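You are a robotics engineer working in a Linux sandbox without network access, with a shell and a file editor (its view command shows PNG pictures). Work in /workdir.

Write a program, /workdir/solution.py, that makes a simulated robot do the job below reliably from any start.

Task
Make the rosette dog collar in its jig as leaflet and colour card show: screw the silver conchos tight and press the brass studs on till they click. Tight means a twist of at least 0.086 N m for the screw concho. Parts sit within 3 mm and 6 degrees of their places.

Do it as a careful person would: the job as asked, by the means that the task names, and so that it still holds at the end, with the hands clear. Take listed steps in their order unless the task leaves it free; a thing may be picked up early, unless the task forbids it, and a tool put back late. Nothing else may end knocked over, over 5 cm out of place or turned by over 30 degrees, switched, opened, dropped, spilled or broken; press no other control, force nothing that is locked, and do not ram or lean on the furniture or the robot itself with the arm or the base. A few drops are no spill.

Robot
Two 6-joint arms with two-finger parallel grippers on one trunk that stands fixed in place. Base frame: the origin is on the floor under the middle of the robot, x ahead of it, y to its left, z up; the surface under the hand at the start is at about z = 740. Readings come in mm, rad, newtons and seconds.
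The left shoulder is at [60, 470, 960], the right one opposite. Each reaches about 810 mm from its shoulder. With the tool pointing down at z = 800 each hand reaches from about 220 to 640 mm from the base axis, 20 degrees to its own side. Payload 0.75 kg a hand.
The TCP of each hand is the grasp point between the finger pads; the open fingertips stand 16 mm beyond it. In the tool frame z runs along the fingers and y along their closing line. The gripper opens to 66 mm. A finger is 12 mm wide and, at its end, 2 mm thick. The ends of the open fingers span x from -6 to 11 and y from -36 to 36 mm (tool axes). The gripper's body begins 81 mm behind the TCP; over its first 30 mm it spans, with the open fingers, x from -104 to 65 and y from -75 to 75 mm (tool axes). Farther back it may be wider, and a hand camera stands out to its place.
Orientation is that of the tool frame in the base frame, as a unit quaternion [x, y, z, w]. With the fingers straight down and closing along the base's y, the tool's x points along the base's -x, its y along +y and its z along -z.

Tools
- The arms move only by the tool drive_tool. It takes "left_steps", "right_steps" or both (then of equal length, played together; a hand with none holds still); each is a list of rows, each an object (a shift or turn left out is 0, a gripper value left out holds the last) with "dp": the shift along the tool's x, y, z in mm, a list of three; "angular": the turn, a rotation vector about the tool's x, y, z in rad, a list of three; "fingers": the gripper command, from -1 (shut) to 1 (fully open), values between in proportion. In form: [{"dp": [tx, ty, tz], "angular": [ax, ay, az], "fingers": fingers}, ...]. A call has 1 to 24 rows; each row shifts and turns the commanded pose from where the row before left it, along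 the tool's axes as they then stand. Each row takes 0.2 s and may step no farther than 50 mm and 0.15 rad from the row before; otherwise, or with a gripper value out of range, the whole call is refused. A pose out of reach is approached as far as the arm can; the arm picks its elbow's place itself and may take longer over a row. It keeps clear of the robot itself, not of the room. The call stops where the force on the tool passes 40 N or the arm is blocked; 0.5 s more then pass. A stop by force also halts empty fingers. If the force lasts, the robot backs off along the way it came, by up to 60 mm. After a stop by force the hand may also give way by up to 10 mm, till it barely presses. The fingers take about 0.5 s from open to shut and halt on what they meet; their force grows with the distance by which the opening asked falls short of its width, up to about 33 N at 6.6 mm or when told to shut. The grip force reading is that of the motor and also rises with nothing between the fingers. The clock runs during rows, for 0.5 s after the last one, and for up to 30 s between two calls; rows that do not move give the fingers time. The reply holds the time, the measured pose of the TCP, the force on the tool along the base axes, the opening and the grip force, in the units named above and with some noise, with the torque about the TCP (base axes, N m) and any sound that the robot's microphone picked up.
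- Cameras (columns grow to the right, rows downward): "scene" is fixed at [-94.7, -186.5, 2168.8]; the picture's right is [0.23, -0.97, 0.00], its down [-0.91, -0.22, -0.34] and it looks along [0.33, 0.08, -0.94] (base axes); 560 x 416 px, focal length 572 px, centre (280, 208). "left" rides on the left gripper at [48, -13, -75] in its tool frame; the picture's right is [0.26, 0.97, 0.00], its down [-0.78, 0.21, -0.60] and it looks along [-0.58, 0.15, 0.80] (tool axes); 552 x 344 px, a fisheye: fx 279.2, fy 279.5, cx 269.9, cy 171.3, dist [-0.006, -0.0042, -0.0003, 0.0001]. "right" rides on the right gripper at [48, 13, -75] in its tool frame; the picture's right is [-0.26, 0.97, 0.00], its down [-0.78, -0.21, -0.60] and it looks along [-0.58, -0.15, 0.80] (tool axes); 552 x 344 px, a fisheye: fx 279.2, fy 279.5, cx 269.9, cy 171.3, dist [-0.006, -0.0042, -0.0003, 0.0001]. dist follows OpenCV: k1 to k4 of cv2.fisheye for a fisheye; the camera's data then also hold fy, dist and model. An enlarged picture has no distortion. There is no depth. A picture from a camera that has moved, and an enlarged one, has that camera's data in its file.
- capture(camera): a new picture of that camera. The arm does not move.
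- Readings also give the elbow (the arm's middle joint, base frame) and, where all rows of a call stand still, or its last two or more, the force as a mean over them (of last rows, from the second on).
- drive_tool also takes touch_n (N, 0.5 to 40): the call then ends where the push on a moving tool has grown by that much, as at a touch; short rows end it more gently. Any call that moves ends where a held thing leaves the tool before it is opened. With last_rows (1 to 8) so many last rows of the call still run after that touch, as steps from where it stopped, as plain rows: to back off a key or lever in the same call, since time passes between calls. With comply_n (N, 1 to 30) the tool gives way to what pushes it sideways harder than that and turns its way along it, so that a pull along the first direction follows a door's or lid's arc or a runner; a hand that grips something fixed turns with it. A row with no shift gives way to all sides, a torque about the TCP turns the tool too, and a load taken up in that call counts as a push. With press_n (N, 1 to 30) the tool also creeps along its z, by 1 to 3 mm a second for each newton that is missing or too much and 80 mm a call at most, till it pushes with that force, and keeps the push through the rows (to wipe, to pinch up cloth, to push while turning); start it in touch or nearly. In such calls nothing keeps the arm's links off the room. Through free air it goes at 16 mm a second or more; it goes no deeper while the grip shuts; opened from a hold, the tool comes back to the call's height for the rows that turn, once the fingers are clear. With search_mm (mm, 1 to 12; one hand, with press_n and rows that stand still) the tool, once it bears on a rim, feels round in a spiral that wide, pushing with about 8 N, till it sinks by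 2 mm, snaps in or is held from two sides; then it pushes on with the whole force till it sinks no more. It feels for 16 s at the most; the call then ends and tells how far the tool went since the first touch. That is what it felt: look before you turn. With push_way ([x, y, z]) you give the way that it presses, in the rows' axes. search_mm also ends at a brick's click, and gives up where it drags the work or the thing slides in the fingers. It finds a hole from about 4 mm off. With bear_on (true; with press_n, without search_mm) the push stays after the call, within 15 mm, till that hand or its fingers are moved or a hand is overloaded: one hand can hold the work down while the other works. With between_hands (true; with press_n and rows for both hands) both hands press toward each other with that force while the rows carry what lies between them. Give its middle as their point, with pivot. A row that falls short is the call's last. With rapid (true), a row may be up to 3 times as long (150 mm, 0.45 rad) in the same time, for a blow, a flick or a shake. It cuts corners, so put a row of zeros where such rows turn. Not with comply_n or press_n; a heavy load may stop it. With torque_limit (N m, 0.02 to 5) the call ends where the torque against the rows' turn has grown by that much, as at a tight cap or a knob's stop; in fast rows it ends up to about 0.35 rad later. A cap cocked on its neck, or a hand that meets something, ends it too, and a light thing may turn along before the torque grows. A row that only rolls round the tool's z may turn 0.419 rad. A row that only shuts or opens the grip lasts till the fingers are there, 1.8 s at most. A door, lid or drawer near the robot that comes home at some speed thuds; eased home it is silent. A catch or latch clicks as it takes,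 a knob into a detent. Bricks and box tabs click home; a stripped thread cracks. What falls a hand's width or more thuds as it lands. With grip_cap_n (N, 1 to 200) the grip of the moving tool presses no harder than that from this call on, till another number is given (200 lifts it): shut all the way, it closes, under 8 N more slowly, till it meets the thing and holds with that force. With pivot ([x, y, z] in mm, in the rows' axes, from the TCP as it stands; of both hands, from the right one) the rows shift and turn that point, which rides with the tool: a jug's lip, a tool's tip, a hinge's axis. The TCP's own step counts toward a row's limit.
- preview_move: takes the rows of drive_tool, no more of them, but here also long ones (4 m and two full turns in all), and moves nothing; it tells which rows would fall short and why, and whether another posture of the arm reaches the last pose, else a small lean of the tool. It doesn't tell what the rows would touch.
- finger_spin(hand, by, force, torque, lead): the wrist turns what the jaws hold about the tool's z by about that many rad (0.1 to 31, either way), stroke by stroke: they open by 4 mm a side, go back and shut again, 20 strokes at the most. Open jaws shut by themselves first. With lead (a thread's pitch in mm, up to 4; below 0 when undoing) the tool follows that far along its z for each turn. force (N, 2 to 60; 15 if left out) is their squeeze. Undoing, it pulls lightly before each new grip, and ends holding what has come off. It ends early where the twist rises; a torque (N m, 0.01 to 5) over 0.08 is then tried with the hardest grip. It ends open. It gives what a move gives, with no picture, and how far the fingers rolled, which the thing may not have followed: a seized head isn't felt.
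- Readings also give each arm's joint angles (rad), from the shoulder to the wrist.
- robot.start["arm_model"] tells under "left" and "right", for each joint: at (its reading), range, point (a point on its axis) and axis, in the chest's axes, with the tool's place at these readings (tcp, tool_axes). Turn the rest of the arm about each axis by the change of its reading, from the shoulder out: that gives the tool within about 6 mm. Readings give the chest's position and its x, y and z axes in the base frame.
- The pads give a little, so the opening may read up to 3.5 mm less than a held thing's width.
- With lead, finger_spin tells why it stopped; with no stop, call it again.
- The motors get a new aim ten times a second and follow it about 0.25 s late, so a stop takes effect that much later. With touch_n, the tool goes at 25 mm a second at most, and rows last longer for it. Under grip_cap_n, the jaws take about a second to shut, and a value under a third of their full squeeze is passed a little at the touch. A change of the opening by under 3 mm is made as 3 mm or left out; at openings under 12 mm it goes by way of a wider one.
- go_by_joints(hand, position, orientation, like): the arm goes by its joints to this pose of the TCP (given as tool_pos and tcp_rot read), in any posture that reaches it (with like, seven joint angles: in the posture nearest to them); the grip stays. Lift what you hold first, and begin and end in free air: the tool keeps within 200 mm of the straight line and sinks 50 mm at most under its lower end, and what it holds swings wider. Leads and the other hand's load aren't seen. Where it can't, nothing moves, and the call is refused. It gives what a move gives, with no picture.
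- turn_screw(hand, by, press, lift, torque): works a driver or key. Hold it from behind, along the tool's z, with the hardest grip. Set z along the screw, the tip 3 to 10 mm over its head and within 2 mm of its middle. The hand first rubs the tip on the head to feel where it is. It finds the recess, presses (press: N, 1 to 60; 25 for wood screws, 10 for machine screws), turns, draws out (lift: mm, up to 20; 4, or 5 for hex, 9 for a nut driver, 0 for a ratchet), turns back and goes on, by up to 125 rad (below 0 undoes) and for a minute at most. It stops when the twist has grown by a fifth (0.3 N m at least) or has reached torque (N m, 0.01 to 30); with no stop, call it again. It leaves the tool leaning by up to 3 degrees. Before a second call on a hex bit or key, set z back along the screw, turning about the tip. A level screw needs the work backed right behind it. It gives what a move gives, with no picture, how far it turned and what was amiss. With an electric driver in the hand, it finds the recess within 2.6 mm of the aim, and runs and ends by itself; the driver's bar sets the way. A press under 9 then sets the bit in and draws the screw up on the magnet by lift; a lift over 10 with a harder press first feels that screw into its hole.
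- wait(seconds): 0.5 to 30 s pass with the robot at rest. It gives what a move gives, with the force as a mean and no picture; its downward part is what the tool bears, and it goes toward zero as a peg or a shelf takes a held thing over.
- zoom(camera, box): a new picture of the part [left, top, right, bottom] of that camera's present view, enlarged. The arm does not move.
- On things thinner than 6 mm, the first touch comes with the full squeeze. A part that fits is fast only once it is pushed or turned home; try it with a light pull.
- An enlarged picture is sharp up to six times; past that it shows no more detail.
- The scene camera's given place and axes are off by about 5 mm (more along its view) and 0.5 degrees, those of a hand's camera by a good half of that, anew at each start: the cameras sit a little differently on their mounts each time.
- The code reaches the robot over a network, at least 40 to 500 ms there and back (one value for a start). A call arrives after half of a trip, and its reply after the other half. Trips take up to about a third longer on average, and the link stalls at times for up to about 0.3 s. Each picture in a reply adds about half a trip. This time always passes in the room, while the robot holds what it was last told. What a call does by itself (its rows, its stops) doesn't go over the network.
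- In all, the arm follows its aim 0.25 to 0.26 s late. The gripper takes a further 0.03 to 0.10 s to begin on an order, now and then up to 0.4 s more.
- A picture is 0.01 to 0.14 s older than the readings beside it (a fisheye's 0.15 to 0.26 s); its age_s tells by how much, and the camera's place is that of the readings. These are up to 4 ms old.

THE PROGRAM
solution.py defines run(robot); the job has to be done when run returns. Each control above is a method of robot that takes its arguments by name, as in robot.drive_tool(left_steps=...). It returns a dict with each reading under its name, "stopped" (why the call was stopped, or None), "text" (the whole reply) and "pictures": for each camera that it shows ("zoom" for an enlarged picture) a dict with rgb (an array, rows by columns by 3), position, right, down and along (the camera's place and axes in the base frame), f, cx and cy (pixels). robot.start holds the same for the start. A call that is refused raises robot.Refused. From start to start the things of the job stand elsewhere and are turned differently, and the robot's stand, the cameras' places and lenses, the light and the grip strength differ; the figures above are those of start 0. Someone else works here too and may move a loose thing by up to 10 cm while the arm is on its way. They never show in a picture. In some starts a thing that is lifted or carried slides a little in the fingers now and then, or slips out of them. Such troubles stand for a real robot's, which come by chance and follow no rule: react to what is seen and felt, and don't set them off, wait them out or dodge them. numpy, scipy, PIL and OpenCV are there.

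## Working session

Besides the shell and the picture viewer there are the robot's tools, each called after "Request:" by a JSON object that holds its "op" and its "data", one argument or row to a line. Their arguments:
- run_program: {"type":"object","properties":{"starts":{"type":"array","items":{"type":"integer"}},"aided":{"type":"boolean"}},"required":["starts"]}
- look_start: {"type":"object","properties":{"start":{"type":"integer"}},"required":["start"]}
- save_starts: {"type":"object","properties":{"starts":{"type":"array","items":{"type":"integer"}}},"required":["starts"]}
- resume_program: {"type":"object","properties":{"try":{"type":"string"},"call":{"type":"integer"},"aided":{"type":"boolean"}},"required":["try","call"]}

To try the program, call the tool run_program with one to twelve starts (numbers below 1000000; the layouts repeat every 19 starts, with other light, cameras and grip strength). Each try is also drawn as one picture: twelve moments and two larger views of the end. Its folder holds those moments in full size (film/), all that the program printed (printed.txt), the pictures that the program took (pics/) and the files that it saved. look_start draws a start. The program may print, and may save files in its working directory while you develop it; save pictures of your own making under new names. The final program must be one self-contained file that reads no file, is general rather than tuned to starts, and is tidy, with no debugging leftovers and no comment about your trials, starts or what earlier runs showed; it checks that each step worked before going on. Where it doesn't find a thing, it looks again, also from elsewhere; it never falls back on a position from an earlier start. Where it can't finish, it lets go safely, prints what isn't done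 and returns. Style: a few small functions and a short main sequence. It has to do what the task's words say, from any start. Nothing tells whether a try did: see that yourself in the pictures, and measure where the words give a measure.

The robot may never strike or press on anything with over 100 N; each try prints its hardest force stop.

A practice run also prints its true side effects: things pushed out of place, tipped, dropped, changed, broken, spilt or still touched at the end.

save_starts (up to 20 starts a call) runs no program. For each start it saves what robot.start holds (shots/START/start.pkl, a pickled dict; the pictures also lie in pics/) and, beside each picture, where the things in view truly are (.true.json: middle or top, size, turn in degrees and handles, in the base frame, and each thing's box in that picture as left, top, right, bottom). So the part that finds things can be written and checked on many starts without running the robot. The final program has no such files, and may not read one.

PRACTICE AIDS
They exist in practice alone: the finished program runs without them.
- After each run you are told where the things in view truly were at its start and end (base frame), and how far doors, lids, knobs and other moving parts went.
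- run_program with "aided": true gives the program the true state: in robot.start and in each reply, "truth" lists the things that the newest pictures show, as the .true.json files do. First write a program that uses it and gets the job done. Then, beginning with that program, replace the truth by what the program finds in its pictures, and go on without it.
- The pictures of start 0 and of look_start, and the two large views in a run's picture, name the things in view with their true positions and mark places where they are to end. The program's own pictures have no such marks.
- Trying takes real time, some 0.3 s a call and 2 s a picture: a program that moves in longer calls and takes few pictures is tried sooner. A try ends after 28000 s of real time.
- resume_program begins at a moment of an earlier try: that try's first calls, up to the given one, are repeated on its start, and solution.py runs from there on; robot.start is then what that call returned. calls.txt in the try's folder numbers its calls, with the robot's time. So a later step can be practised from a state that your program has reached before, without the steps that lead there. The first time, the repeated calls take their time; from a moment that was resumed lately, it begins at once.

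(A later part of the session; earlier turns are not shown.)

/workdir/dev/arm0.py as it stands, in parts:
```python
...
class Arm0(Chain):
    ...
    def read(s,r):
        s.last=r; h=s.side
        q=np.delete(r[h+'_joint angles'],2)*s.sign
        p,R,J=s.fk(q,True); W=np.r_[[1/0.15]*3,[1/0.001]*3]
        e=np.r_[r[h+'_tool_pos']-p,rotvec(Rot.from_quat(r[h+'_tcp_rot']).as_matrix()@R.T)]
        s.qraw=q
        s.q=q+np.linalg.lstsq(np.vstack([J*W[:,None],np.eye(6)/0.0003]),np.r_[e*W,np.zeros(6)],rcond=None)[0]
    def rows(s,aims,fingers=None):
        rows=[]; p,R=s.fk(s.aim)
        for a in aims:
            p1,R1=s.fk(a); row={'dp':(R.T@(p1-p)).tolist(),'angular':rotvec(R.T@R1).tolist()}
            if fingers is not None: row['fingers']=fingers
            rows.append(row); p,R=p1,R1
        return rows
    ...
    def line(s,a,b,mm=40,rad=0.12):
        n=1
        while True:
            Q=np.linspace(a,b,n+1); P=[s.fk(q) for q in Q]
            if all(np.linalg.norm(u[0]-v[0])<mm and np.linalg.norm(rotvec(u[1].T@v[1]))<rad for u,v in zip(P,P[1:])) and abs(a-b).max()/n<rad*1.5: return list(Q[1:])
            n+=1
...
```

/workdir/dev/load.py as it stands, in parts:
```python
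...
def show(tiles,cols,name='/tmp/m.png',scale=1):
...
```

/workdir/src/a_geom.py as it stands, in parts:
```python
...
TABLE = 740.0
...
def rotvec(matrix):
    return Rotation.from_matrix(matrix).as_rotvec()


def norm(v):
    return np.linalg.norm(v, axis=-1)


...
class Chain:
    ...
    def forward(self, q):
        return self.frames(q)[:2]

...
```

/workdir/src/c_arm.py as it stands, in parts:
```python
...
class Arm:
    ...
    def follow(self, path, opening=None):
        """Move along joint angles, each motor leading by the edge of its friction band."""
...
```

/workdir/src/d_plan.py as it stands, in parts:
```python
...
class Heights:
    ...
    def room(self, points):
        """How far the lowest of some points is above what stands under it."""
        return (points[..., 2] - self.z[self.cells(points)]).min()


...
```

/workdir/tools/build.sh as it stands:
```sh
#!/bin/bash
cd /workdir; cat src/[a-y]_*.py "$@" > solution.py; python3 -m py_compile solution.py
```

```bash
cd /workdir && cat src/c_arm.py src/d_plan.py dev/hook.py dev/x1.py dev/e10.py dev/load.py; ls runs; ls dev tools
```

```text
# ---------------------------------------------------------------- arms
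class Arm:
    """One arm, steered in joint space so that sag and friction can be allowed for."""

    def __init__(self, robot, side):
        self.robot, self.side = robot, side
        self.chain = Chain(robot.start, side)
        self.errors, self.expected = np.zeros(16), np.zeros(16)
        self.note(robot.start)
        self.aim = self.q.copy()        # the joint angles that the motors are told
        self.bias = -self.band(self.q)[0]
        self.lens = View(robot.start['pictures'][side], self)

    def note(self, reply):
        """Take over the readings of a reply; the tool's pose refines the coarse joint angles."""
        self.reply = reply
        read = lambda name: np.array(reply[f'{self.side}_{name}'])
        q = np.delete(read('joint angles'), 2) * self.chain.signs
        place, axes = self.chain.forward(q)
        gap = np.r_[read('tool_pos') - place, rotvec(Rotation.from_quat(read('tcp_rot')).as_matrix() @ axes.T)]
        weights = np.repeat([10, 1400], 3)
        self.q = q + np.linalg.lstsq(np.vstack([self.chain.jacobian(q) * weights[:, None], np.eye(6) * 1800]),
                                     np.r_[gap * weights, np.zeros(6)], rcond=None)[0]
        self.width = float(read('grip_width'))

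    def offsets(self, q, errors):
        return errors[:6] + np.r_[0, errors[12:], 0] * self.chain.loads(q)

    def true_pose(self, q=None, errors=None):
        q = self.q if q is None else q
        return self.chain.forward(q + self.offsets(q, self.errors if errors is None else errors))

    def solve(self, place, axes):
        q = self.chain.inverse(place, axes)
        return q - self.offsets(q, self.errors)

    def band(self, q):
        """Middle and half width of the range in which a motor's aim may lead without moving it."""
        load = self.chain.loads(q)[1]
        return (np.array([0, 0.016 - 0.075 * load, 0, 0, 0, 0]),
                np.array([0.0015, 0.009 + 0.022 * load, 0.005, 0.002, 0.003, 0.002]))

    def play(self, aims, opening=None, **options):
        """Send joint aims as rows, split where a row would be too long."""
        rows, ends = [], []
        for start, end in zip([self.aim, *aims], aims):
            (p0, r0), (p1, r1) = self.chain.forward(start), self.chain.forward(end)
            count = int(max(norm(p1 - p0) / 42, norm(rotvec(r0.T @ r1)) / 0.13, np.abs(end - start).max() / 0.2)) + 1
            for q in np.linspace(start, end, count + 1)[1:]:
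                p1, r1 = self.chain.forward(q)
                rows.append({'dp': (r0.T @ (p1 - p0)).tolist(), 'angular': rotvec(r0.T @ r1).tolist()})
                ends.append(q)
                p0, r0 = p1, r1
        if opening is not None:
            rows[0]['fingers'] = float(np.clip(opening / 33 - 1, -1, 1))
        for i in range(0, len(rows), 24):
            self.note(self.robot.drive_tool(**{self.side + '_steps': rows[i:i + 24]}, **options))
            self.aim = ends[i:i + 24][-1]
            if self.reply['stopped']:
                self.aim = self.q + self.band(self.q)[0]
                self.bias[:] = 0
                return False
        return True

    def follow(self, path, opening=None):
        """Move along joint angles, each motor leading by the edge of its friction band."""
        aims, lead, last, before = [], self.aim - self.q - self.band(self.q)[0], self.q, self.q
        for q in path:
            middle, half = self.band(q)
            moves = np.abs(q - last) > 0.0006
            lead = np.where(moves, self.bias + np.sign(q - last) * half, lead)
            before, last = np.where(moves, last, before), np.where(moves, q, last)
            aims.append(q + middle + lead)
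        start = self.q
        if not self.play(aims + aims[-1:], opening):
            return False
        middle, half = self.band(self.q)
        lead, way = self.aim - self.q - middle, np.sign(last - before)
        moved = (way != 0) & ((way * (self.q - start) > 0.0012) | (len(path) > 1))
        self.bias = np.where(moved, lead - way * half, np.clip(self.bias, lead - half, lead + half))
        return True

    def glide(self, place, axes=None, speed=30, opening=None):
        """Move the tool in a straight line, easing in and out."""
        p0, r0 = self.true_pose()
        twist = np.zeros(3) if axes is None else rotvec(r0.T @ axes)
        count = int(1.4 * max(norm(place - p0) / speed, norm(twist) / 0.12)) + 2
        shares = (1 - np.cos(np.linspace(0, np.pi, count + 1)[1:])) / 2
        return self.follow([self.solve(p0 + s * (place - p0), r0 @ turn(s * twist)) for s in shares], opening)

    def nudge(self, place, axes, slack):
        """One step toward a pose, sparing the sticky shoulder and elbow where the wrist will do."""
        p0, r0 = self.true_pose()
        gap = np.r_[place - p0, rotvec(axes @ r0.T)]
        slope = self.chain.jacobian(self.q)
        weights = np.array([10, 10, 1 / slack, 40, 40, 40])
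        for free in ([0, 3, 4, 5], [0, 1, 3, 4, 5], [0, 1, 2, 3, 4, 5]):
            step = np.zeros(6)
            step[free] = np.linalg.lstsq(np.vstack([slope[:, free] * weights[:, None], 30 * np.eye(len(free))]),
                                         np.r_[gap * weights, np.zeros(len(free))], rcond=None)[0]
            rest = gap - slope @ step
            if abs(rest[2]) < slack and norm(rest[3:]) < 0.02:
                break
        return self.follow([self.q + step])

    def settle(self, place, axes, within=0.5, slack=1.0):
        """Bring the tool to a pose: level within one margin, in height within the other."""
        for _ in range(14):
            p0, r0 = self.true_pose()
            if norm((place - p0)[:2]) < within and abs(place[2] - p0[2]) < slack and norm(rotvec(axes @ r0.T)) < 0.025:
                return True
            self.nudge(place, axes, slack * 0.7)
        return False

    def grip(self, opening):
        self.play([self.aim] * 5, opening)
        return self.width

    def look(self):
        return View(self.robot.capture(camera=self.side)['pictures'][self.side], self)

    def zoom(self, point, radius):
        """An enlarged picture of the surroundings of a point."""
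        lens = self.lens
        lens.q = self.q
        lens.locate()
        height, width = lens.rgb.shape[:2]
        half = np.clip(lens.picture['f'] * radius / norm(point - lens.eye), 46, height / 2)
        u, v = np.clip(lens.project(point), half, [width - half, height - half])
        box = [int(round(b)) for b in (u - half, v - half, u + half, v + half)]
        return View(self.robot.zoom(camera=self.side, box=box)['pictures']['zoom'], self)


# ---------------------------------------------------------------- postures and paths
def box_points(xs, ys, zs, step=18):
    spans = [np.linspace(a, b, int((b - a) / step) + 2) for a, b in (xs, ys, zs)]
    return np.stack(np.meshgrid(*spans), -1).reshape(-1, 3)


HAND_BODY = np.vstack([box_points((-22, 22), (-76, 76), (-102, -74)),       # finger rail
                       box_points((36, 66), (-26, 26), (-95, -64)),         # camera
                       box_points((-112, 66), (-24, 24), (-150, -108))])    # brackets


class Heights:
    """A map of how high things stand on the table."""
    MIDDLE, HALF, STEP = (480, 0), (420, 760), 2.0

    def __init__(self):
        self.points = grid(self.MIDDLE, self.HALF, self.STEP, TABLE)
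        self.z = self.points[..., 2].copy()

    def cells(self, points):
        index = np.rint((points[..., :2] - self.points[0, 0, :2]) / self.STEP).astype(int)
        return tuple(np.moveaxis(np.clip(index, 0, np.array(self.z.shape) - 1), -1, 0))

    def room(self, points):
        """How far the lowest of some points is above what stands under it."""
        return (points[..., 2] - self.z[self.cells(points)]).min()


def joint_room(q):
    """How far a posture is from the joints' ends, the stretched elbow and the straight wrist."""
    return min(q[2] - 0.47, 2.75 - q[2], 2.95 - abs(q[3]), q[4] - 0.2, 2.05 - q[4], 2.99 - abs(q[5]))


def postures(arm, place, lean, heights, opening, headings=None):
    """The ways to have the tool at a place with this lean, as (cost, heading), best first."""
    fingers = np.vstack([finger_points(opening, side) for side in (-1, 1)])
    ways = []
    for heading in np.radians(np.arange(-180, 180, 3)) if headings is None else headings:
        axes = leaning(heading, lean)
        q = arm.solve(place, axes)
        room = min(joint_room(q), joint_room(arm.solve(place + 45 * UP, axes)))
        if room < 0:
            continue
        tips = place + fingers @ axes.T
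        tips[:, 2] = np.maximum(tips[:, 2], tips[:, 2].min() + 2)
        gaps = heights.room(tips), heights.room(place + HAND_BODY @ axes.T) - 6
        if min(gaps) > 0:
            cost = 0.05 / (room + 0.05) + 2 / (gaps[1] + 2) + 0.3 * max(0, 0.6 - q[4]) + 0.03 * np.abs(q - arm.q).max()
            ways.append((cost, heading))
    return sorted(ways)


def travel(arm, q, heights):
    """Go to a posture by the joints, arching over whatever is in the way."""
    hand = np.vstack([HAND_BODY, finger_points(66, -1), finger_points(66, 1), [[0, 0, 45]]])
    count = int(np.abs((q - arm.q) * [3, 3, 2, 1, 1, 1]).max() / 0.09) + 3
    shares = np.linspace(0, 1, count + 1)[1:, None]
    line = arm.q + (1 - np.cos(np.pi * shares)) / 2 * (q - arm.q)
    for arch in np.arange(0, 0.8, 0.05):
        path = line + arch * np.sin(np.pi * shares) ** 0.7 * [0, -1, 0.5, 0, 0, 0] if arch else line
        poses = [arm.true_pose(step) for step in path]
        rooms = np.array([heights.room(p + hand @ r.T) for p, r in poses])
        if rooms.min() > min(12, rooms[0] - 2, rooms[-1] - 2):
            break
    return arm.follow(list(path))


import pickle, time
np.set_printoptions(linewidth=200,suppress=True,precision=2)
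LOG=[]
_View=View.__init__
def _init(s,picture,arm):
    _View(s,picture,arm); LOG.append(('pic',arm.side,dict(picture=picture,q=s.q,width=s.width,errors=arm.errors.copy(),tag=TAG[0],truth=TRUTH[0],call=CALLS[0])))
View.__init__=_init
TAG=['']; TRUTH=[None]; CALLS=[0]
class Spy:
    def __init__(s,r): s.r=r; s.start=r.start; s.Refused=r.Refused; TRUTH[0]=r.start.get('truth')
    def __getattr__(s,n):
        def f(**k):
            r=getattr(s.r,n)(**k); CALLS[0]+=1
            if r.get('truth'): TRUTH[0]=r['truth']
            if n not in('capture','zoom'):
                LOG.append(('call',n,k,{a:b for a,b in r.items() if a not in('truth','pictures')},CALLS[0]))
                ex=[l for l in r['text'].split('\n') if not l.startswith(('t:','left','right','chest'))or 'reach' in l or 'short' in l]
                if r['stopped'] or ex: print('  #',CALLS[0],r['stopped'],ex)
            return r
        return f
def save(): pickle.dump(LOG,open('log.pkl','wb'))
def truth(name,near=None):
    T=[np.array(t['centre']) for t in TRUTH[0] if name in t['name']]
    return T if near is None else min(T,key=lambda c:norm(c[:2]-near[:2]))
def park(arm,H):
    sg=np.sign(arm.chain.shoulder[1]); q=np.array([-sg*0.1,-0.25,1.75,0,1.2,0.]); q[3],q[5]=arm.q[3]*0.5,arm.q[5]
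    travel(arm,q,H)
def world(jig):
    H=Heights(); X,Y=H.points[...,0]-jig[0],H.points[...,1]-jig[1]
    H.z[(abs(X)<32)&(Y>-268)&(Y<248)]=COLLAR
    H.z=np.maximum(H.z,np.minimum(TABLE+(X-38)*1.7,TABLE+235)); return H
def calibrate(robot):
    arms=[Arm(robot,h) for h in('left','right')]; H=world((425,0)); jig=None; S=[]
    for a in arms: park(a,H)
    for a in arms:
        sg=np.sign(a.chain.shoulder[1])
        for dx,y,z,hd in [(-110,130,940,-5),(-60,130,880,-22),(-80,230,880,15),(-70,150,880,-58),(-60,170,830,-10)]:
            p=np.array([390,sg*y,z]) if jig is None else np.array([jig[0]+dx,jig[1]+sg*y,z])
            W=postures(a,p,0.58,H,66)
            if not W: print('no way',p); continue
            h=min(W,key=lambda w:w[0]*0.3+abs(w[1]-sg*np.radians(hd)))[1]
            travel(a,a.solve(p,leaning(h,0.58)),H); TAG[0]='survey'; v=a.look()
            seems=spot_jig(v,(500,10) if jig is None else jig,130 if jig is None else 40)
            if seems[0] is None: print('none'); continue
            if jig is None: jig=seems[0]
            jig=fit_errors(arms,jig,S+[sight_jig(v,jig,8,seems)],2.0)
            jig=fit_errors(arms,jig,S+[sight_jig(v,jig,5)],1.0)
            S.append(sight_jig(v,jig,3)); H=world(jig)
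            print(a.side,round(np.degrees(h)),seems[0],jig,len(S[-1][1]))
        park(a,H)
    for _ in range(2):
        S=[sight_jig(s[0],jig,3) for s in S]; jig=fit_errors(arms,jig,S,0.6)
    print('jig',jig)
    return arms,jig,world(jig)
LEAN=np.radians(35)
def tcp_for(base,axes,tip=2.0):
    return base+tip*UP-axes@[-6,0,16]
def run(robot):
    robot=Spy(robot)
    try: main(robot)
    finally: save()
def main(robot):
    arms,jig,H=calibrate(robot); L,R=arms
    def visit(a,c,z,tag,op,rad,hs=(25,12)):
        base=np.r_[c[:2],z]
        W=postures(a,base+15*UP,LEAN,H,op)
        if not W: print('no way',tag,c); return
        ax=leaning(W[0][1],LEAN); p=tcp_for(base,ax)
        travel(a,a.solve(p+80*UP,ax),H); TAG[0]=tag+' high'; a.look()
        for h in hs:
            a.glide(p+h*UP,ax,opening=op); n=CALLS[0]; e0=a.true_pose()[0]-p-h*UP; ok=a.settle(p+h*UP,ax)
            print(tag,round(np.degrees(W[0][1])),'glide err',e0,'settle',ok,CALLS[0]-n,a.true_pose()[0]-p-h*UP)
            TAG[0]=tag; a.zoom(base+6*UP,rad)
        a.glide(p+80*UP)
    for a in arms:
        sg=np.sign(a.chain.shoulder[1]); a.look()
        for name,z,op,rad,n in(('stud',TABLE,34,17,2),('concho',TABLE,38,19,2),('large',758,56,28,3),('small',758,46,22,3)):
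            T=sorted([c for c in ALL[name] if sg*c[1]>-10],key=lambda c:-sg*c[1])
            for c in T[:n]: visit(a,c,z,name,op,rad,(25,) if z>750 else (25,16))
        for i in ((0,2) if sg>0 else (6,7)): visit(a,np.r_[jig[0],jig[1]+POSTS[i]],POST_TOPS[i],'post%d'%i,20,17,(8,))
        park(a,H)
ALL={}
_cal=calibrate
def calibrate(robot):
    for n in('stud','concho','large','small'): ALL[n]=[]
    r=_cal(robot)
    for l in LOG:
        if l[0]=='pic':
            for t in l[2]['truth']:
                for n in ALL:
                    c=np.array(t['centre'])
                    if n in t['name'] and all(norm(c-o)>3 for o in ALL[n]): ALL[n].append(c)
    return r
import sys,pickle,glob,numpy as np
np.set_printoptions(linewidth=200,suppress=True,precision=2)
for f in sorted(glob.glob('/workdir/src/[a-y]_*.py')): exec(compile(open(f).read(),f,'exec'))
from PIL import Image
def show(tiles,cols,name='/tmp/m.png',scale=1):
    h=max(t.shape[0] for t in tiles); w=max(t.shape[1] for t in tiles); rows=-(-len(tiles)//cols)
    M=np.zeros((h*rows,w*cols,3),np.uint8)
    for i,t in enumerate(tiles):
        if t.ndim==2: t=np.dstack([t]*3)
        M[i//cols*h:i//cols*h+t.shape[0],i%cols*w:i%cols*w+t.shape[1]]=np.clip(t,0,255)
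    if scale!=1: M=cv2.resize(M,None,fx=scale,fy=scale,interpolation=cv2.INTER_AREA)
    Image.fromarray(M).save(name)
002_start3
003_start13
004_start13
005_start13
006_start13
007_start8
008_start8
009_start2
010_start5
011_start1
011_start20
011_start8
012_start8
013_start8
014_start8
015_start1
015_start8
016_start4
017_start8
dev:
arm0.py
e1.py
e10.py
e11.py
e2.py
e3.py
e4.py
e5.py
e6.py
e7.py
e8.py
e9.py
fit0.py
hook.py
kin.py
lib0.py
load.py
t1.py
t2.py
t3.py
x1.py

tools:
build.sh
mont.py
```

View /workdir/start0/pics/000_scene.png

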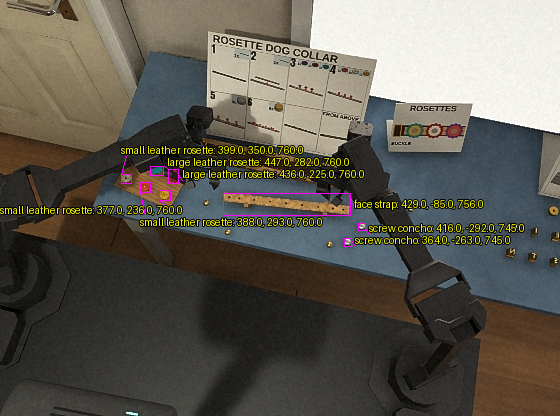

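```bash
cd /workdir && ls runs/016_start4 runs/016_start4/pics | head -60; cat runs/016_start4/printed.txt | tail -40; python3 -c "
import json
d=json.load(open('shots/0/pics/000_scene.true.json'))
print(json.dumps(d)[:3500])"
```

```text
runs/016_start4:
calls.txt
film
film.png
log.pkl
pics
printed.txt
solution.py

runs/016_start4/pics:
000_left.json
000_left.png
000_right.json
000_right.png
000_scene.json
000_scene.png
011_left.json
011_left.png
014_left.json
014_left.png
016_left.json
016_left.png
022_left.json
022_left.png
028_left.json
028_left.png
037_right.json
037_right.png
040_right.json
040_right.png
042_right.json
042_right.png
048_right.json
048_right.png
055_right.json
055_right.png
059_left.json
059_left.png
063_left.json
063_left.png
069_zoom.json
069_zoom.png
072_zoom.json
072_zoom.png
076_left.json
076_left.png
093_zoom.json
093_zoom.png
  # 72 None ["left hand out of reach, approached as far as the arm can: row 1 (row 1: the arm would meet the robot's body; short by 12.0 mm and 0.017 rad)"]
  # 73 None ["left hand out of reach, approached as far as the arm can: row 1 (row 1: the arm would meet the robot's body; short by 26.0 mm and 0.035 rad)"]
  # 74 None ["left hand out of reach, approached as far as the arm can: row 1 (row 1: the arm would meet the robot's body; short by 28.0 mm and 0.035 rad)"]
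  # 75 None ["left hand out of reach, approached as far as the arm can: row 1 (row 1: the arm would meet the robot's body; short by 27.0 mm and 0.035 rad)"]
  # 76 None ["left hand out of reach, approached as far as the arm can: row 1 (row 1: the arm would meet the robot's body; short by 25.0 mm and 0.035 rad)"]
  # 82 None ['left hand out of reach, approached as far as the arm can: row 14 (row 14: joint 4 at its end (1 is at the shoulder); short by 11.0 mm and 0.035 rad)']
Traceback (most recent call last):
  File "solution.py", line 525, in run
    try: main(robot)
         ~~~~^^^^^^^
  File "solution.py", line 544, in main
    for c in T[:n]: visit(a,c,z,name,op,rad,(25,) if z>750 else (25,16))
                    ~~~~~^^^^^^^^^^^^^^^^^^^^^^^^^^^^^^^^^^^^^^^^^^^^^^^
  File "solution.py", line 536, in visit
    a.glide(p+h*UP,ax,opening=op); n=CALLS[0]; e0=a.true_pose()[0]-p-h*UP; ok=a.settle(p+h*UP,ax)
                                                                              ~~~~~~~~^^^^^^^^^^^
  File "solution.py", line 377, in settle
    self.nudge(place, axes, slack * 0.7)
    ~~~~~~~~~~^^^^^^^^^^^^^^^^^^^^^^^^^^
  File "solution.py", line 369, in nudge
    return self.follow([self.q + step])
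           ~~~~~~~~~~~^^^^^^^^^^^^^^^^^
  File "solution.py", line 340, in follow
    if not self.play(aims + aims[-1:], opening):
           ~~~~~~~~~^^^^^^^^^^^^^^^^^^^^^^^^^^^
  File "solution.py", line 322, in play
    self.note(self.robot.drive_tool(**{self.side + '_steps': rows[i:i + 24]}, **options))
              ~~~~~~~~~~~~~~~~~~~~~^^^^^^^^^^^^^^^^^^^^^^^^^^^^^^^^^^^^^^^^^^^^^^^^^^^^^
  File "solution.py", line 478, in f
    r=getattr(s.r,n)(**k); CALLS[0]+=1
Refused: row 1 steps farther than a row can; nothing moved
{"time_s": 0.0, "things": [{"name": "face strap", "centre": [429.0, -85.0, 756.0], "size": [336.0, 24.0, 4.0], "yaw": -83.0, "tilt": 0, "foot_top_z": [754.0, 758.0], "box": [223, 193, 350, 215]}, {"name": "large leather rosette", "centre": [447.0, 282.0, 760.0], "size": [38.0, 38.0, 4.0], "yaw": -101.0, "tilt": 0, "foot_top_z": [758.0, 762.0], "box": [150, 166, 163, 175]}, {"name": "large leather rosette", "centre": [436.0, 225.0, 760.0], "size": [38.0, 38.0, 4.0], "yaw": -101.0, "tilt": 0, "foot_top_z": [758.0, 762.0], "box": [168, 169, 178, 183]}, {"name": "large leather rosette", "centre": [458.0, 339.0, 760.0], "size": [38.0, 38.0, 4.0], "yaw": -101.0, "tilt": 0, "foot_top_z": [758.0, 762.0]}, {"name": "small leather rosette", "centre": [377.0, 236.0, 760.0], "size": [27.0, 27.0, 4.0], "yaw": -101.0, "tilt": 0, "foot_top_z": [758.0, 762.0], "box": [159, 190, 170, 200]}, {"name": "small leather rosette", "centre": [399.0, 350.0, 760.0], "size": [27.0, 27.0, 4.0], "yaw": -101.0, "tilt": 0, "foot_top_z": [758.0, 762.0], "box": [121, 174, 131, 183]}, {"name": "small leather rosette", "centre": [388.0, 293.0, 760.0], "size": [27.0, 27.0, 4.0], "yaw": -101.0, "tilt": 0, "foot_top_z": [758.0, 762.0], "box": [140, 182, 150, 192]}, {"name": "screw concho",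 "centre": [480.0, -343.0, 745.0], "size": [19.0, 19.0, 11.0], "yaw": 40.0, "tilt": 0, "foot_top_z": [740.0, 751.0]}, {"name": "screw concho", "centre": [416.0, -292.0, 745.0], "size": [19.0, 19.0, 11.0], "yaw": 136.0, "tilt": 0, "foot_top_z": [740.0, 751.0], "box": [358, 223, 365, 230]}, {"name": "screw concho", "centre": [364.0, -263.0, 745.0], "size": [19.0, 19.0, 11.0], "yaw": -39.0, "tilt": 0, "foot_top_z": [740.0, 751.0], "box": [344, 238, 351, 246]}, {"name": "brass stud", "centre": [386.0, 126.0, 746.0], "size": [14.0, 14.0, 12.0], "yaw": -35.0, "tilt": 0, "foot_top_z": [740.0, 752.0]}, {"name": "brass stud", "centre": [319.0, 48.0, 746.0], "size": [14.0, 14.0, 12.0], "yaw": 32.0, "tilt": 0, "foot_top_z": [740.0, 752.0]}, {"name": "brass stud", "centre": [347.0, -219.0, 746.0], "size": [14.0, 14.0, 12.0], "yaw": -170.0, "tilt": 0, "foot_top_z": [740.0, 752.0]}, {"name": "brass stud", "centre": [494.0, -411.0, 746.0], "size": [14.0, 14.0, 12.0], "yaw": -100.0, "tilt": 0, "foot_top_z": [740.0, 752.0]}, {"name": "brass stud", "centre": [372.0, -59.0, 746.0], "size": [14.0, 14.0, 12.0], "yaw": -155.0, "tilt": 0, "foot_top_z": [740.0, 752.0]}, {"name": "brass stud", "centre": [355.0, -416.0, 746.0], "size": [14.0, 14.0, 12.0], "yaw": 139.0, "tilt": 0, "foot_top_z": [740.0, 752.0]}]}
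```

```bash
cd /workdir && python3 - <<'E'
import re
s=open('src/c_arm.py').read()
a=s.index("        rows, ends = [], []\n"); b=s.index("        if opening is not None:")
s=s[:a]+'''        rows, ends, aims = [], [self.aim], list(aims)
        while aims:
            (p0, r0), (p1, r1) = self.chain.forward(ends[-1]), self.chain.forward(aims[0])
            shift, twist = r0.T @ (p1 - p0), rotvec(r0.T @ r1)
            if norm(shift) > 45 or norm(twist) > 0.14 or np.abs(aims[0] - ends[-1]).max() > 0.2:
                aims.insert(0, (ends[-1] + aims[0]) / 2)
            else:
                rows.append({'dp': shift.tolist(), 'angular': twist.tolist()})
                ends.append(aims.pop(0))
'''+s[b:]
s=s.replace("self.aim = ends[i:i + 24][-1]","self.aim = ends[i + 1:i + 25][-1]")
open('src/c_arm.py','w').write(s)
s=open('src/d_plan.py').read()
s=s.replace("""        self.z = self.points[..., 2].copy()
""","""        self.z = np.where(self.points[..., 0] < DECK[0], DECK[1], TABLE)
""").replace("class Heights:","DECK = (176, 836)       # front edge and top of the robot's own deck\n\n\nclass Heights:")
a=s.index("    for arch in np.arange(0, 0.8"); 
s=s[:a]+'''    best = (-np.inf, line)
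    for arch in np.arange(0, 0.8, 0.05):
        path = line + arch * np.sin(np.pi * shares).clip(0) ** 0.7 * [0, -1, 0.5, 0, 0, 0]
        path[:, 2] = np.minimum(path[:, 2], np.maximum(line[:, 2], 2.6))
        rooms = np.array([heights.room(p + hand @ r.T) for p, r in map(arm.true_pose, path)])
        best = max(best, (rooms.min(), path), key=lambda way: way[0])
        if rooms.min() > min(12, rooms[0] - 2, rooms[-1] - 2):
            break
    return arm.follow(list(best[1]))
'''
open('src/d_plan.py','w').write(s)
E
python3 - <<'E'
import pickle,numpy as np
s=pickle.load(open('/workdir/shots/0/start.pkl','rb'))
print(s['arm_model']['right'])
E
tools/build.sh dev/hook.py dev/x1.py dev/e10.py
```

```text
{'at': [0.70372, 0.10943, 0.0, 1.43326, -0.00035, 1.61129, 0.70145], 'range': [[-3.05433, 3.05433], [-1.81514, 1.22173], [0.0, 0.0], [0.03491, 3.10669], [-3.05433, 3.05433], [-1.8326, 2.19911], [-3.05433, 3.05433]], 'point': [[60.0, -470.0, -48.1], [60.0, -470.0, 0.0], [60.0, -470.0, 0.0], [130.1, -410.5, 291.7], [282.5, -281.1, 297.3], [358.7, -216.5, 300.2], [357.8, -217.3, 195.4]], 'axis': [[0.0, 0.0, 1.0], [-0.6471, 0.7624, 0.0], [0.0, 0.0, 0.0], [-0.6471, 0.7624, 0.0], [0.7621, 0.6468, 0.0282], [-0.6471, 0.7624, -0.0003], [-0.0091, -0.0082, -0.9999]], 'slides': [False, False, False, False, False, False, False], 'tcp': [357.0, -218.1, 100.4], 'tool_axes': [[-1.0, -0.0016, 0.0084], [-0.0016, 1.0, -0.0081], [-0.0084, -0.0082, -0.9999]]}
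```

Request:
{"op": "run_program", "data": {
  "starts": [4,8],
  "aided": true
}}

```text
start 4: the program ran to its end; ended at 459 s after 248 calls; force stops 0; side effects: none; picture: runs/018_start4/film.png
truly, at the start (base frame, mm): face strap middle [352.0, 57.0, 756.0], turned -96.0 degrees; large leather rosette middle [340.0, 410.0, 760.0], turned -80.0 degrees; large leather rosette middle [351.0, 352.0, 760.0], turned -80.0 degrees; large leather rosette middle [330.0, 467.0, 760.0], turned -80.0 degrees; small leather rosette middle [292.0, 342.0, 760.0], turned -80.0 degrees; small leather rosette middle [271.0, 456.0, 760.0], turned -80.0 degrees; small leather rosette middle [281.0, 399.0, 760.0], turned -80.0 degrees; screw concho middle [258.0, 29.0, 745.0], turned -152.0 degrees; screw concho middle [300.0, -222.0, 745.0], turned 14.0 degrees; screw concho middle [362.0, -307.0, 745.0], turned -158.0 degrees; brass stud middle [228.0, 91.0, 746.0], turned -57.0 degrees; brass stud middle [288.0, 264.0, 746.0], turned 21.0 degrees; brass stud middle [268.0, -115.0, 746.0], turned -39.0 degrees; brass stud middle [232.0, 136.0, 746.0], turned -96.0 degrees; brass stud middle [362.0, -172.0, 746.0], turned 168.0 degrees; strap rest middle [352.0, 57.0, 747.0], turned -96.0 degrees
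truly, at the end (base frame, mm): face strap middle [352.0, 57.0, 756.0], turned -96.0 degrees; large leather rosette middle [340.0, 410.0, 760.0], turned -80.0 degrees; large leather rosette middle [351.0, 352.0, 760.0], turned -80.0 degrees; large leather rosette middle [330.0, 467.0, 760.0], turned -80.0 degrees; small leather rosette middle [292.0, 342.0, 760.0], turned -80.0 degrees; small leather rosette middle [271.0, 456.0, 760.0], turned -80.0 degrees; small leather rosette middle [281.0, 399.0, 760.0], turned -80.0 degrees; screw concho middle [258.0, 29.0, 745.0], turned -152.0 degrees; screw concho middle [300.0, -222.0, 745.0], turned 14.0 degrees; screw concho middle [362.0, -307.0, 745.0], turned -158.0 degrees; brass stud middle [228.0, 91.0, 746.0], turned -57.0 degrees; brass stud middle [288.0, 264.0, 746.0], turned 21.0 degrees; brass stud middle [268.0, -115.0, 746.0], turned -39.0 degrees; brass stud middle [232.0, 136.0, 746.0], turned -96.0 degrees; brass stud middle [362.0, -172.0, 746.0], turned 168.0 degrees; colour card middle [519.0, -362.0, 808.0], turned -94.0 degrees
truly, parts that move: door lever turns from 0 (shut) to 40 (open) degrees: -0 at the start, -0 to -0 on the way, -0 at the end
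left -6 [440.  50.] [433.39  53.14] 167
left -21 [433.39  51.14] [430.19  63.56] 227
left 15 [416.75  72.46] [432.33  71.21] 98
left -60 [416.39  72.6 ] [431.94  69.4 ] 73
left -9 [433.94  69.44] [430.18  70.06] 218
right 6 [434.04  67.8 ] [431.4   69.73] 236
right 21 [433.71  83.68] [432.56  69.52] 227
right -15 [416.33  72.46] [436.2   67.76] 99
right 60 [432.2   67.85] [436.47  67.6 ] 70
right 9 [438.47  67.56] [437.02  67.61] 208
jig [437.05  67.57]
stud 93 glide err [ 0.45 -1.24  1.17] settle True 3 [ 0.07 -0.01 -0.45]
stud 93 glide err [-1.12  0.3   0.39] settle True 10 [-0.08 -0.25  0.21]
stud -171 glide err [ 0.34 -0.07  0.31] settle True 0 [ 0.34 -0.07  0.31]
stud -171 glide err [ 0.53 -1.13  0.41] settle True 2 [-0.18  0.01  0.02]
concho -144 glide err [ 0.64  0.42 -0.24] settle True 3 [ 0.42 -0.11 -0.43]
concho -144 glide err [-0.8  -0.22  1.29] settle True 1 [ 0.12  0.25 -0.62]
large -147 glide err [ 0.93 -1.22  1.92] settle True 1 [-0.18  0.04  0.1 ]
large -141 glide err [ 1.3  -0.69  1.82] settle True 1 [-0.17 -0.11 -0.61]
large -135 glide err [ 0.9  -2.38  1.42] settle True 2 [ 0.15 -0.27 -0.27]
small -171 glide err [ 0.66 -0.85  0.48] settle True 2 [-0.3  -0.31  0.11]
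small 171 glide err [ 1.06 -0.49  1.27] settle True 4 [ 0.16  0.25 -0.52]
small -180 glide err [ 0.88 -1.87  0.38] settle True 4 [-0.03 -0.03 -0.48]
post0 57 glide err [ 0.42 -0.29  2.29] settle True 4 [0.14 0.24 0.41]
post2 42 glide err [1.05 1.97 1.67] settle True 8 [ 0.07 -0.    0.77]
stud -51 glide err [0.04 0.61 0.47] settle True 3 [-0.17 -0.42 -0.35]
stud -51 glide err [-0.39  0.36  0.22] settle True 1 [ 0.03  0.32 -0.66]
stud -78 glide err [ 0.34 -0.16  2.09] settle True 6 [-0.23 -0.02 -0.33]
stud -78 glide err [-0.48  0.12  1.04] settle True 5 [-0.31  0.39 -0.31]
concho -84 glide err [ 0.76 -2.01  2.34] settle True 7 [ 0.11 -0.38 -0.27]
concho -84 glide err [-0.02  0.28  0.24] settle True 0 [-0.02  0.28  0.24]
concho -66 glide err [ 0.8  -1.63 -1.53] settle True 2 [-0.33  0.06 -0.13]
concho -66 glide err [-0.32  1.09  1.1 ] settle True 7 [0.07 0.25 0.04]
post6 -6 glide err [ 1.18 -0.17  1.83] settle False 14 [ 0.15 -0.33  0.5 ]
post7 -18 glide err [-1.31 -2.66  1.03] settle True 11 [-0.02 -0.18  0.37]

start 8: the program ran to its end; ended at 350 s after 229 calls; force stops 0; side effects: none; picture: runs/018_start8/film.png
truly, at the start (base frame, mm): face strap middle [518.0, -7.0, 756.0], turned -89.0 degrees; large leather rosette middle [498.0, 324.0, 760.0], turned -86.0 degrees; large leather rosette middle [503.0, 266.0, 760.0], turned -86.0 degrees; large leather rosette middle [494.0, 382.0, 760.0], turned -86.0 degrees; small leather rosette middle [443.0, 262.0, 760.0], turned -86.0 degrees; small leather rosette middle [434.0, 377.0, 760.0], turned -86.0 degrees; small leather rosette middle [438.0, 319.0, 760.0], turned -86.0 degrees; screw concho middle [532.0, -299.0, 745.0], turned -35.0 degrees; screw concho middle [452.0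, -113.0, 745.0], turned 28.0 degrees; screw concho middle [412.0, -196.0, 745.0], turned 39.0 degrees; brass stud middle [385.0, -58.0, 746.0], turned 134.0 degrees; brass stud middle [440.0, 92.0, 746.0], turned 132.0 degrees; brass stud middle [670.0, -139.0, 746.0], turned 78.0 degrees; brass stud middle [479.0, -274.0, 746.0], turned 138.0 degrees; brass stud middle [412.0, 137.0, 746.0], turned -52.0 degrees; brass stud middle [468.0, 55.0, 746.0], turned -8.0 degrees
truly, at the end (base frame, mm): face strap middle [518.0, -7.0, 756.0], turned -89.0 degrees; large leather rosette middle [498.0, 324.0, 760.0], turned -86.0 degrees; large leather rosette middle [503.0, 266.0, 760.0], turned -86.0 degrees; large leather rosette middle [494.0, 382.0, 760.0], turned -86.0 degrees; small leather rosette middle [443.0, 262.0, 760.0], turned -86.0 degrees; small leather rosette middle [434.0, 377.0, 760.0], turned -86.0 degrees; small leather rosette middle [438.0, 319.0, 760.0], turned -86.0 degrees; screw concho middle [532.0, -299.0, 745.0], turned -35.0 degrees; screw concho middle [452.0, -113.0, 745.0], turned 28.0 degrees; screw concho middle [412.0, -196.0, 745.0], turned 39.0 degrees; brass stud middle [385.0, -58.0, 746.0], turned 134.0 degrees; brass stud middle [440.0, 92.0, 746.0], turned 132.0 degrees; brass stud middle [670.0, -139.0, 746.0], turned 78.0 degrees; brass stud middle [479.0, -274.0, 746.0], turned 138.0 degrees; brass stud middle [412.0, 137.0, 746.0], turned -52.0 degrees; brass stud middle [468.0, 55.0, 746.0], turned -8.0 degrees
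left -6 [575.2   64.37] [593.94  35.75] 179
left -21 [591.94  35.71] [592.06  36.6 ] 253
left 15 [565.76  36.03] [593.19  24.2 ] 133
left -57 [587.19  24.2 ] [590.84  21.86] 83
left -9 [588.84  21.86] [590.89  22.43] 235
right 6 [582.2   6.8] [589.87  21.89] 266
right 21 [595.87  35.89] [591.68  22.26] 243
right -15 [581.51  25.82] [593.24  21.19] 133
right 57 [603.2   20.32] [592.99  20.52] 80
right 9 [590.99  20.52] [592.88  20.15] 227
jig [592.46  20.89]
stud 39 glide err [ 0.33 -1.15 -0.28] settle True 1 [ 0.33 -0.06 -0.91]
stud 39 glide err [ 0.05 -0.26  0.26] settle True 0 [ 0.05 -0.26  0.26]
stud 27 glide err [ 1.18 -2.5   1.93] settle True 4 [-0.02 -0.44  0.22]
stud 27 glide err [-0.24  0.22 -0.62] settle True 0 [-0.24  0.22 -0.62]
large 75 glide err [2.11 0.53 3.27] settle True 7 [-0.46  0.12  0.33]
large 66 glide err [ 2.14 -1.66  1.  ] settle True 5 [-0.2   0.03  0.5 ]
large 57 glide err [ 1.22 -2.02  2.08] settle True 1 [-0.09 -0.07  0.07]
small 81 glide err [ 2.88 -1.51  2.26] settle True 4 [0.16 0.45 0.3 ]
small 69 glide err [ 0.86 -0.88  1.48] settle True 3 [-0.44 -0.22 -0.16]
small 60 glide err [ 0.84 -2.47  1.58] settle True 4 [-0.23  0.3   0.32]
post0 18 glide err [ 1.01 -0.69  3.52] settle True 7 [-0.25  0.23  0.55]
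post2 0 glide err [-0.42 -0.9   0.88] settle True 11 [0.07 0.07 0.48]
stud -60 glide err [-0.25  1.55  1.52] settle True 5 [-0.39  0.09 -0.55]
stud -60 glide err [-0.62  0.76 -1.25] settle True 3 [ 0.27 -0.04 -0.04]
no way stud [ 670. -139.  746.]
concho -60 glide err [0.15 1.13 0.41] settle True 3 [ 0.05  0.46 -0.04]
concho -60 glide err [-1.2   0.06 -0.04] settle True 3 [ 0.42  0.07 -0.41]
concho -51 glide err [0.23 1.07 2.96] settle True 1 [-0.01 -0.02 -0.45]
concho -51 glide err [-0.27 -1.38 -0.21] settle True 7 [-0.12  0.26 -0.36]
post6 15 glide err [0.75 0.54 3.31] settle False 14 [1.51 1.18 3.34]
post7 3 glide err [ 1.34 -0.48  4.69] settle True 13 [0.26 0.34 0.2 ]
```

```bash
cd /workdir && cat > dev/v1.py <<'E'
exec(open('/workdir/dev/load.py').read())
tiles=[]
for r in sys.argv[2:]:
    L=pickle.load(open(f'/workdir/runs/{r}/log.pkl','rb'))
    for l in L:
        if l[0]=='pic' and l[2]['tag'] in sys.argv[1].split(','):
            im=l[2]['picture']['rgb']
            if im.shape[0]==552: tiles.append(cv2.resize(im,(400,400),interpolation=cv2.INTER_AREA))
print(len(tiles)); show(tiles[:16],4)
E
python3 dev/v1.py stud 018_start4 018_start8
```

```text
14
```

View /tmp/m.png

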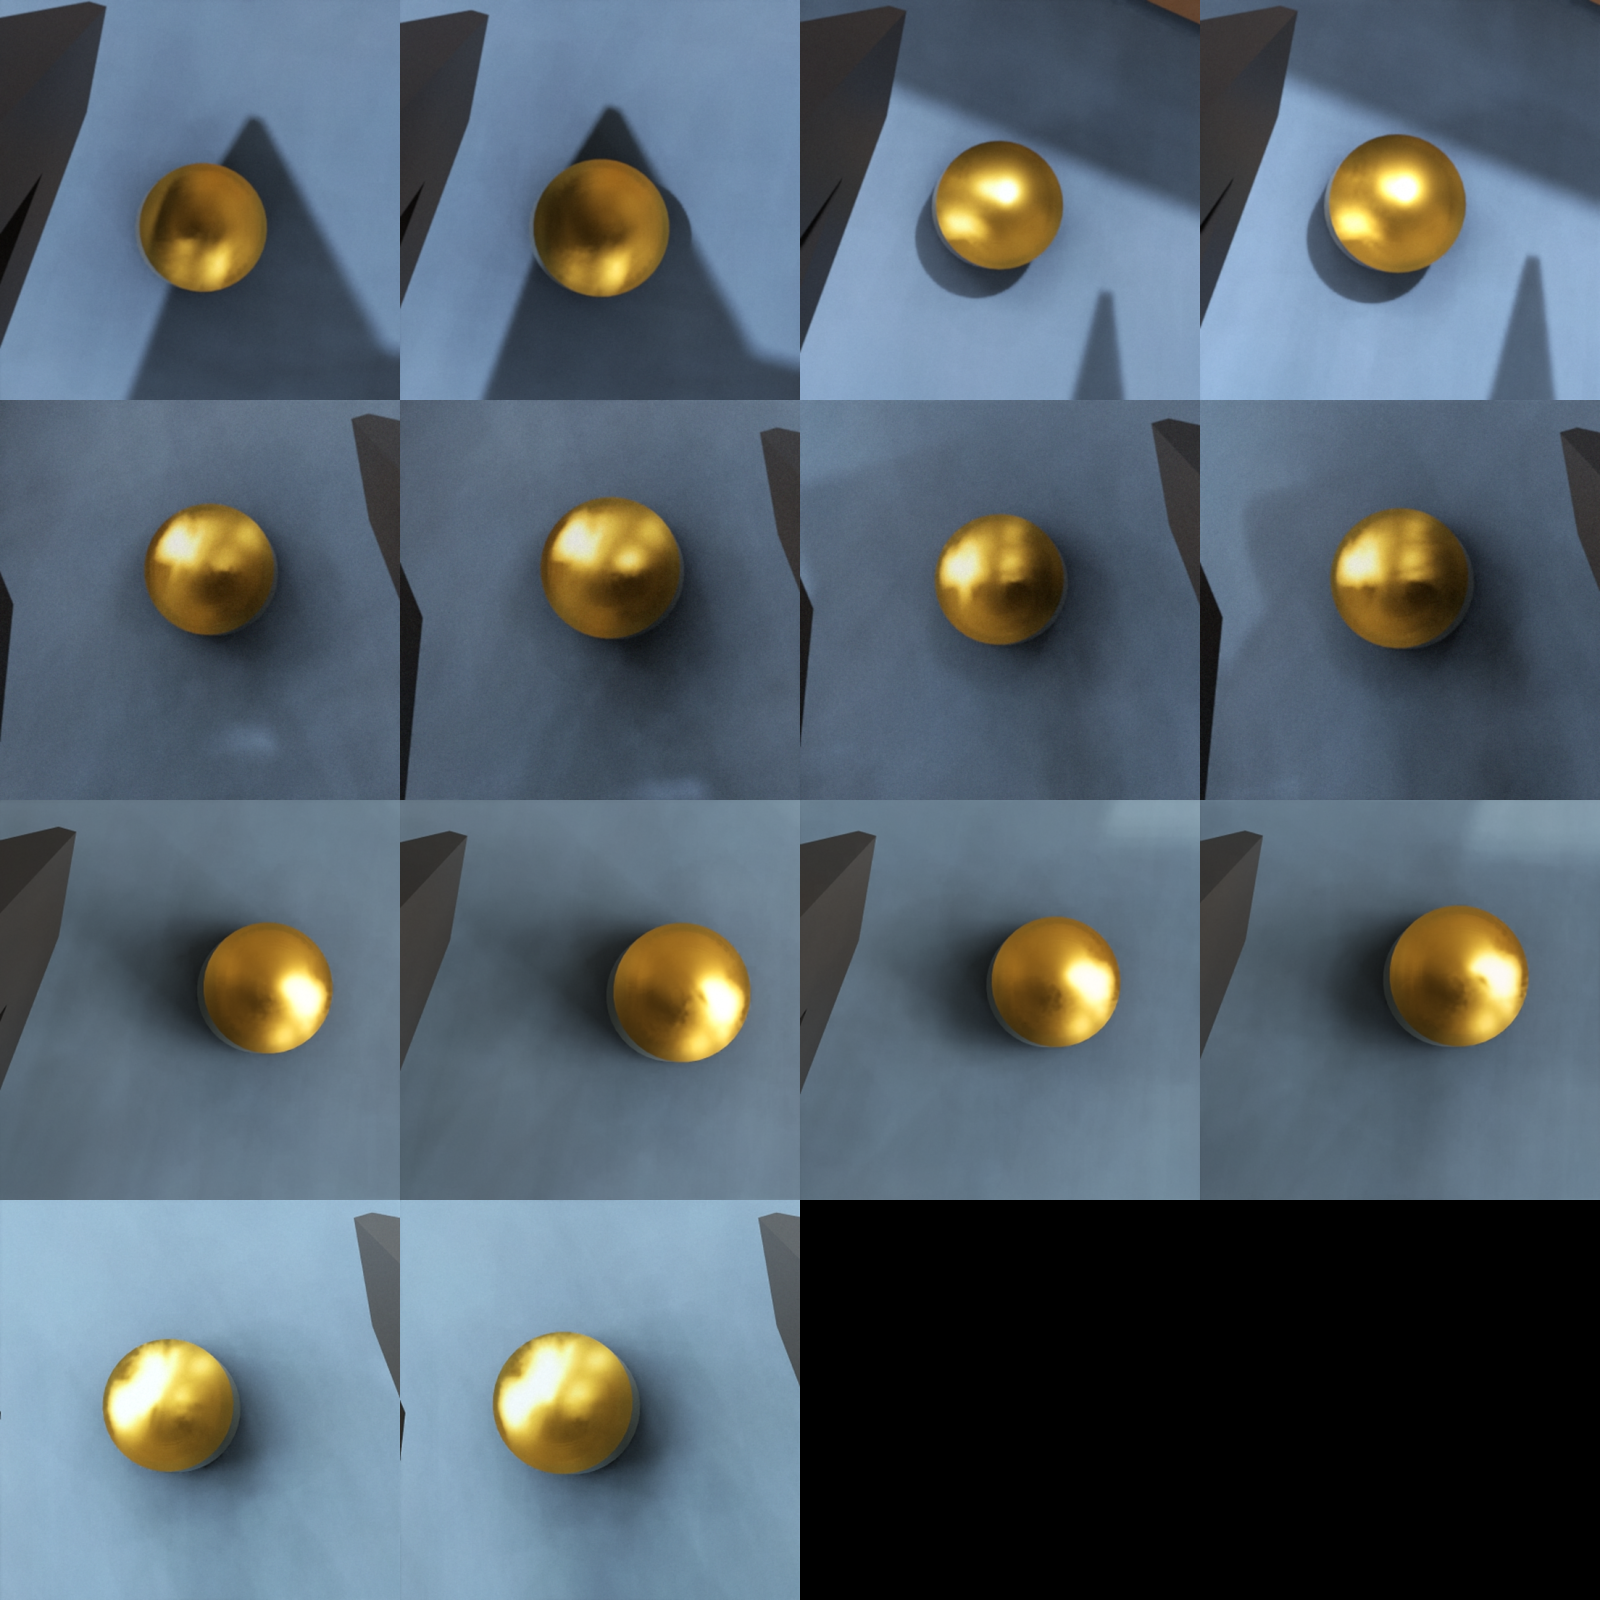

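```bash
cd /workdir && python3 dev/v1.py concho,post0,post2,post6,post7 018_start4 018_start8 && cp /tmp/m.png /tmp/m1.png && python3 dev/v1.py large,small 018_start4 018_start8
```

```text
18
12
```

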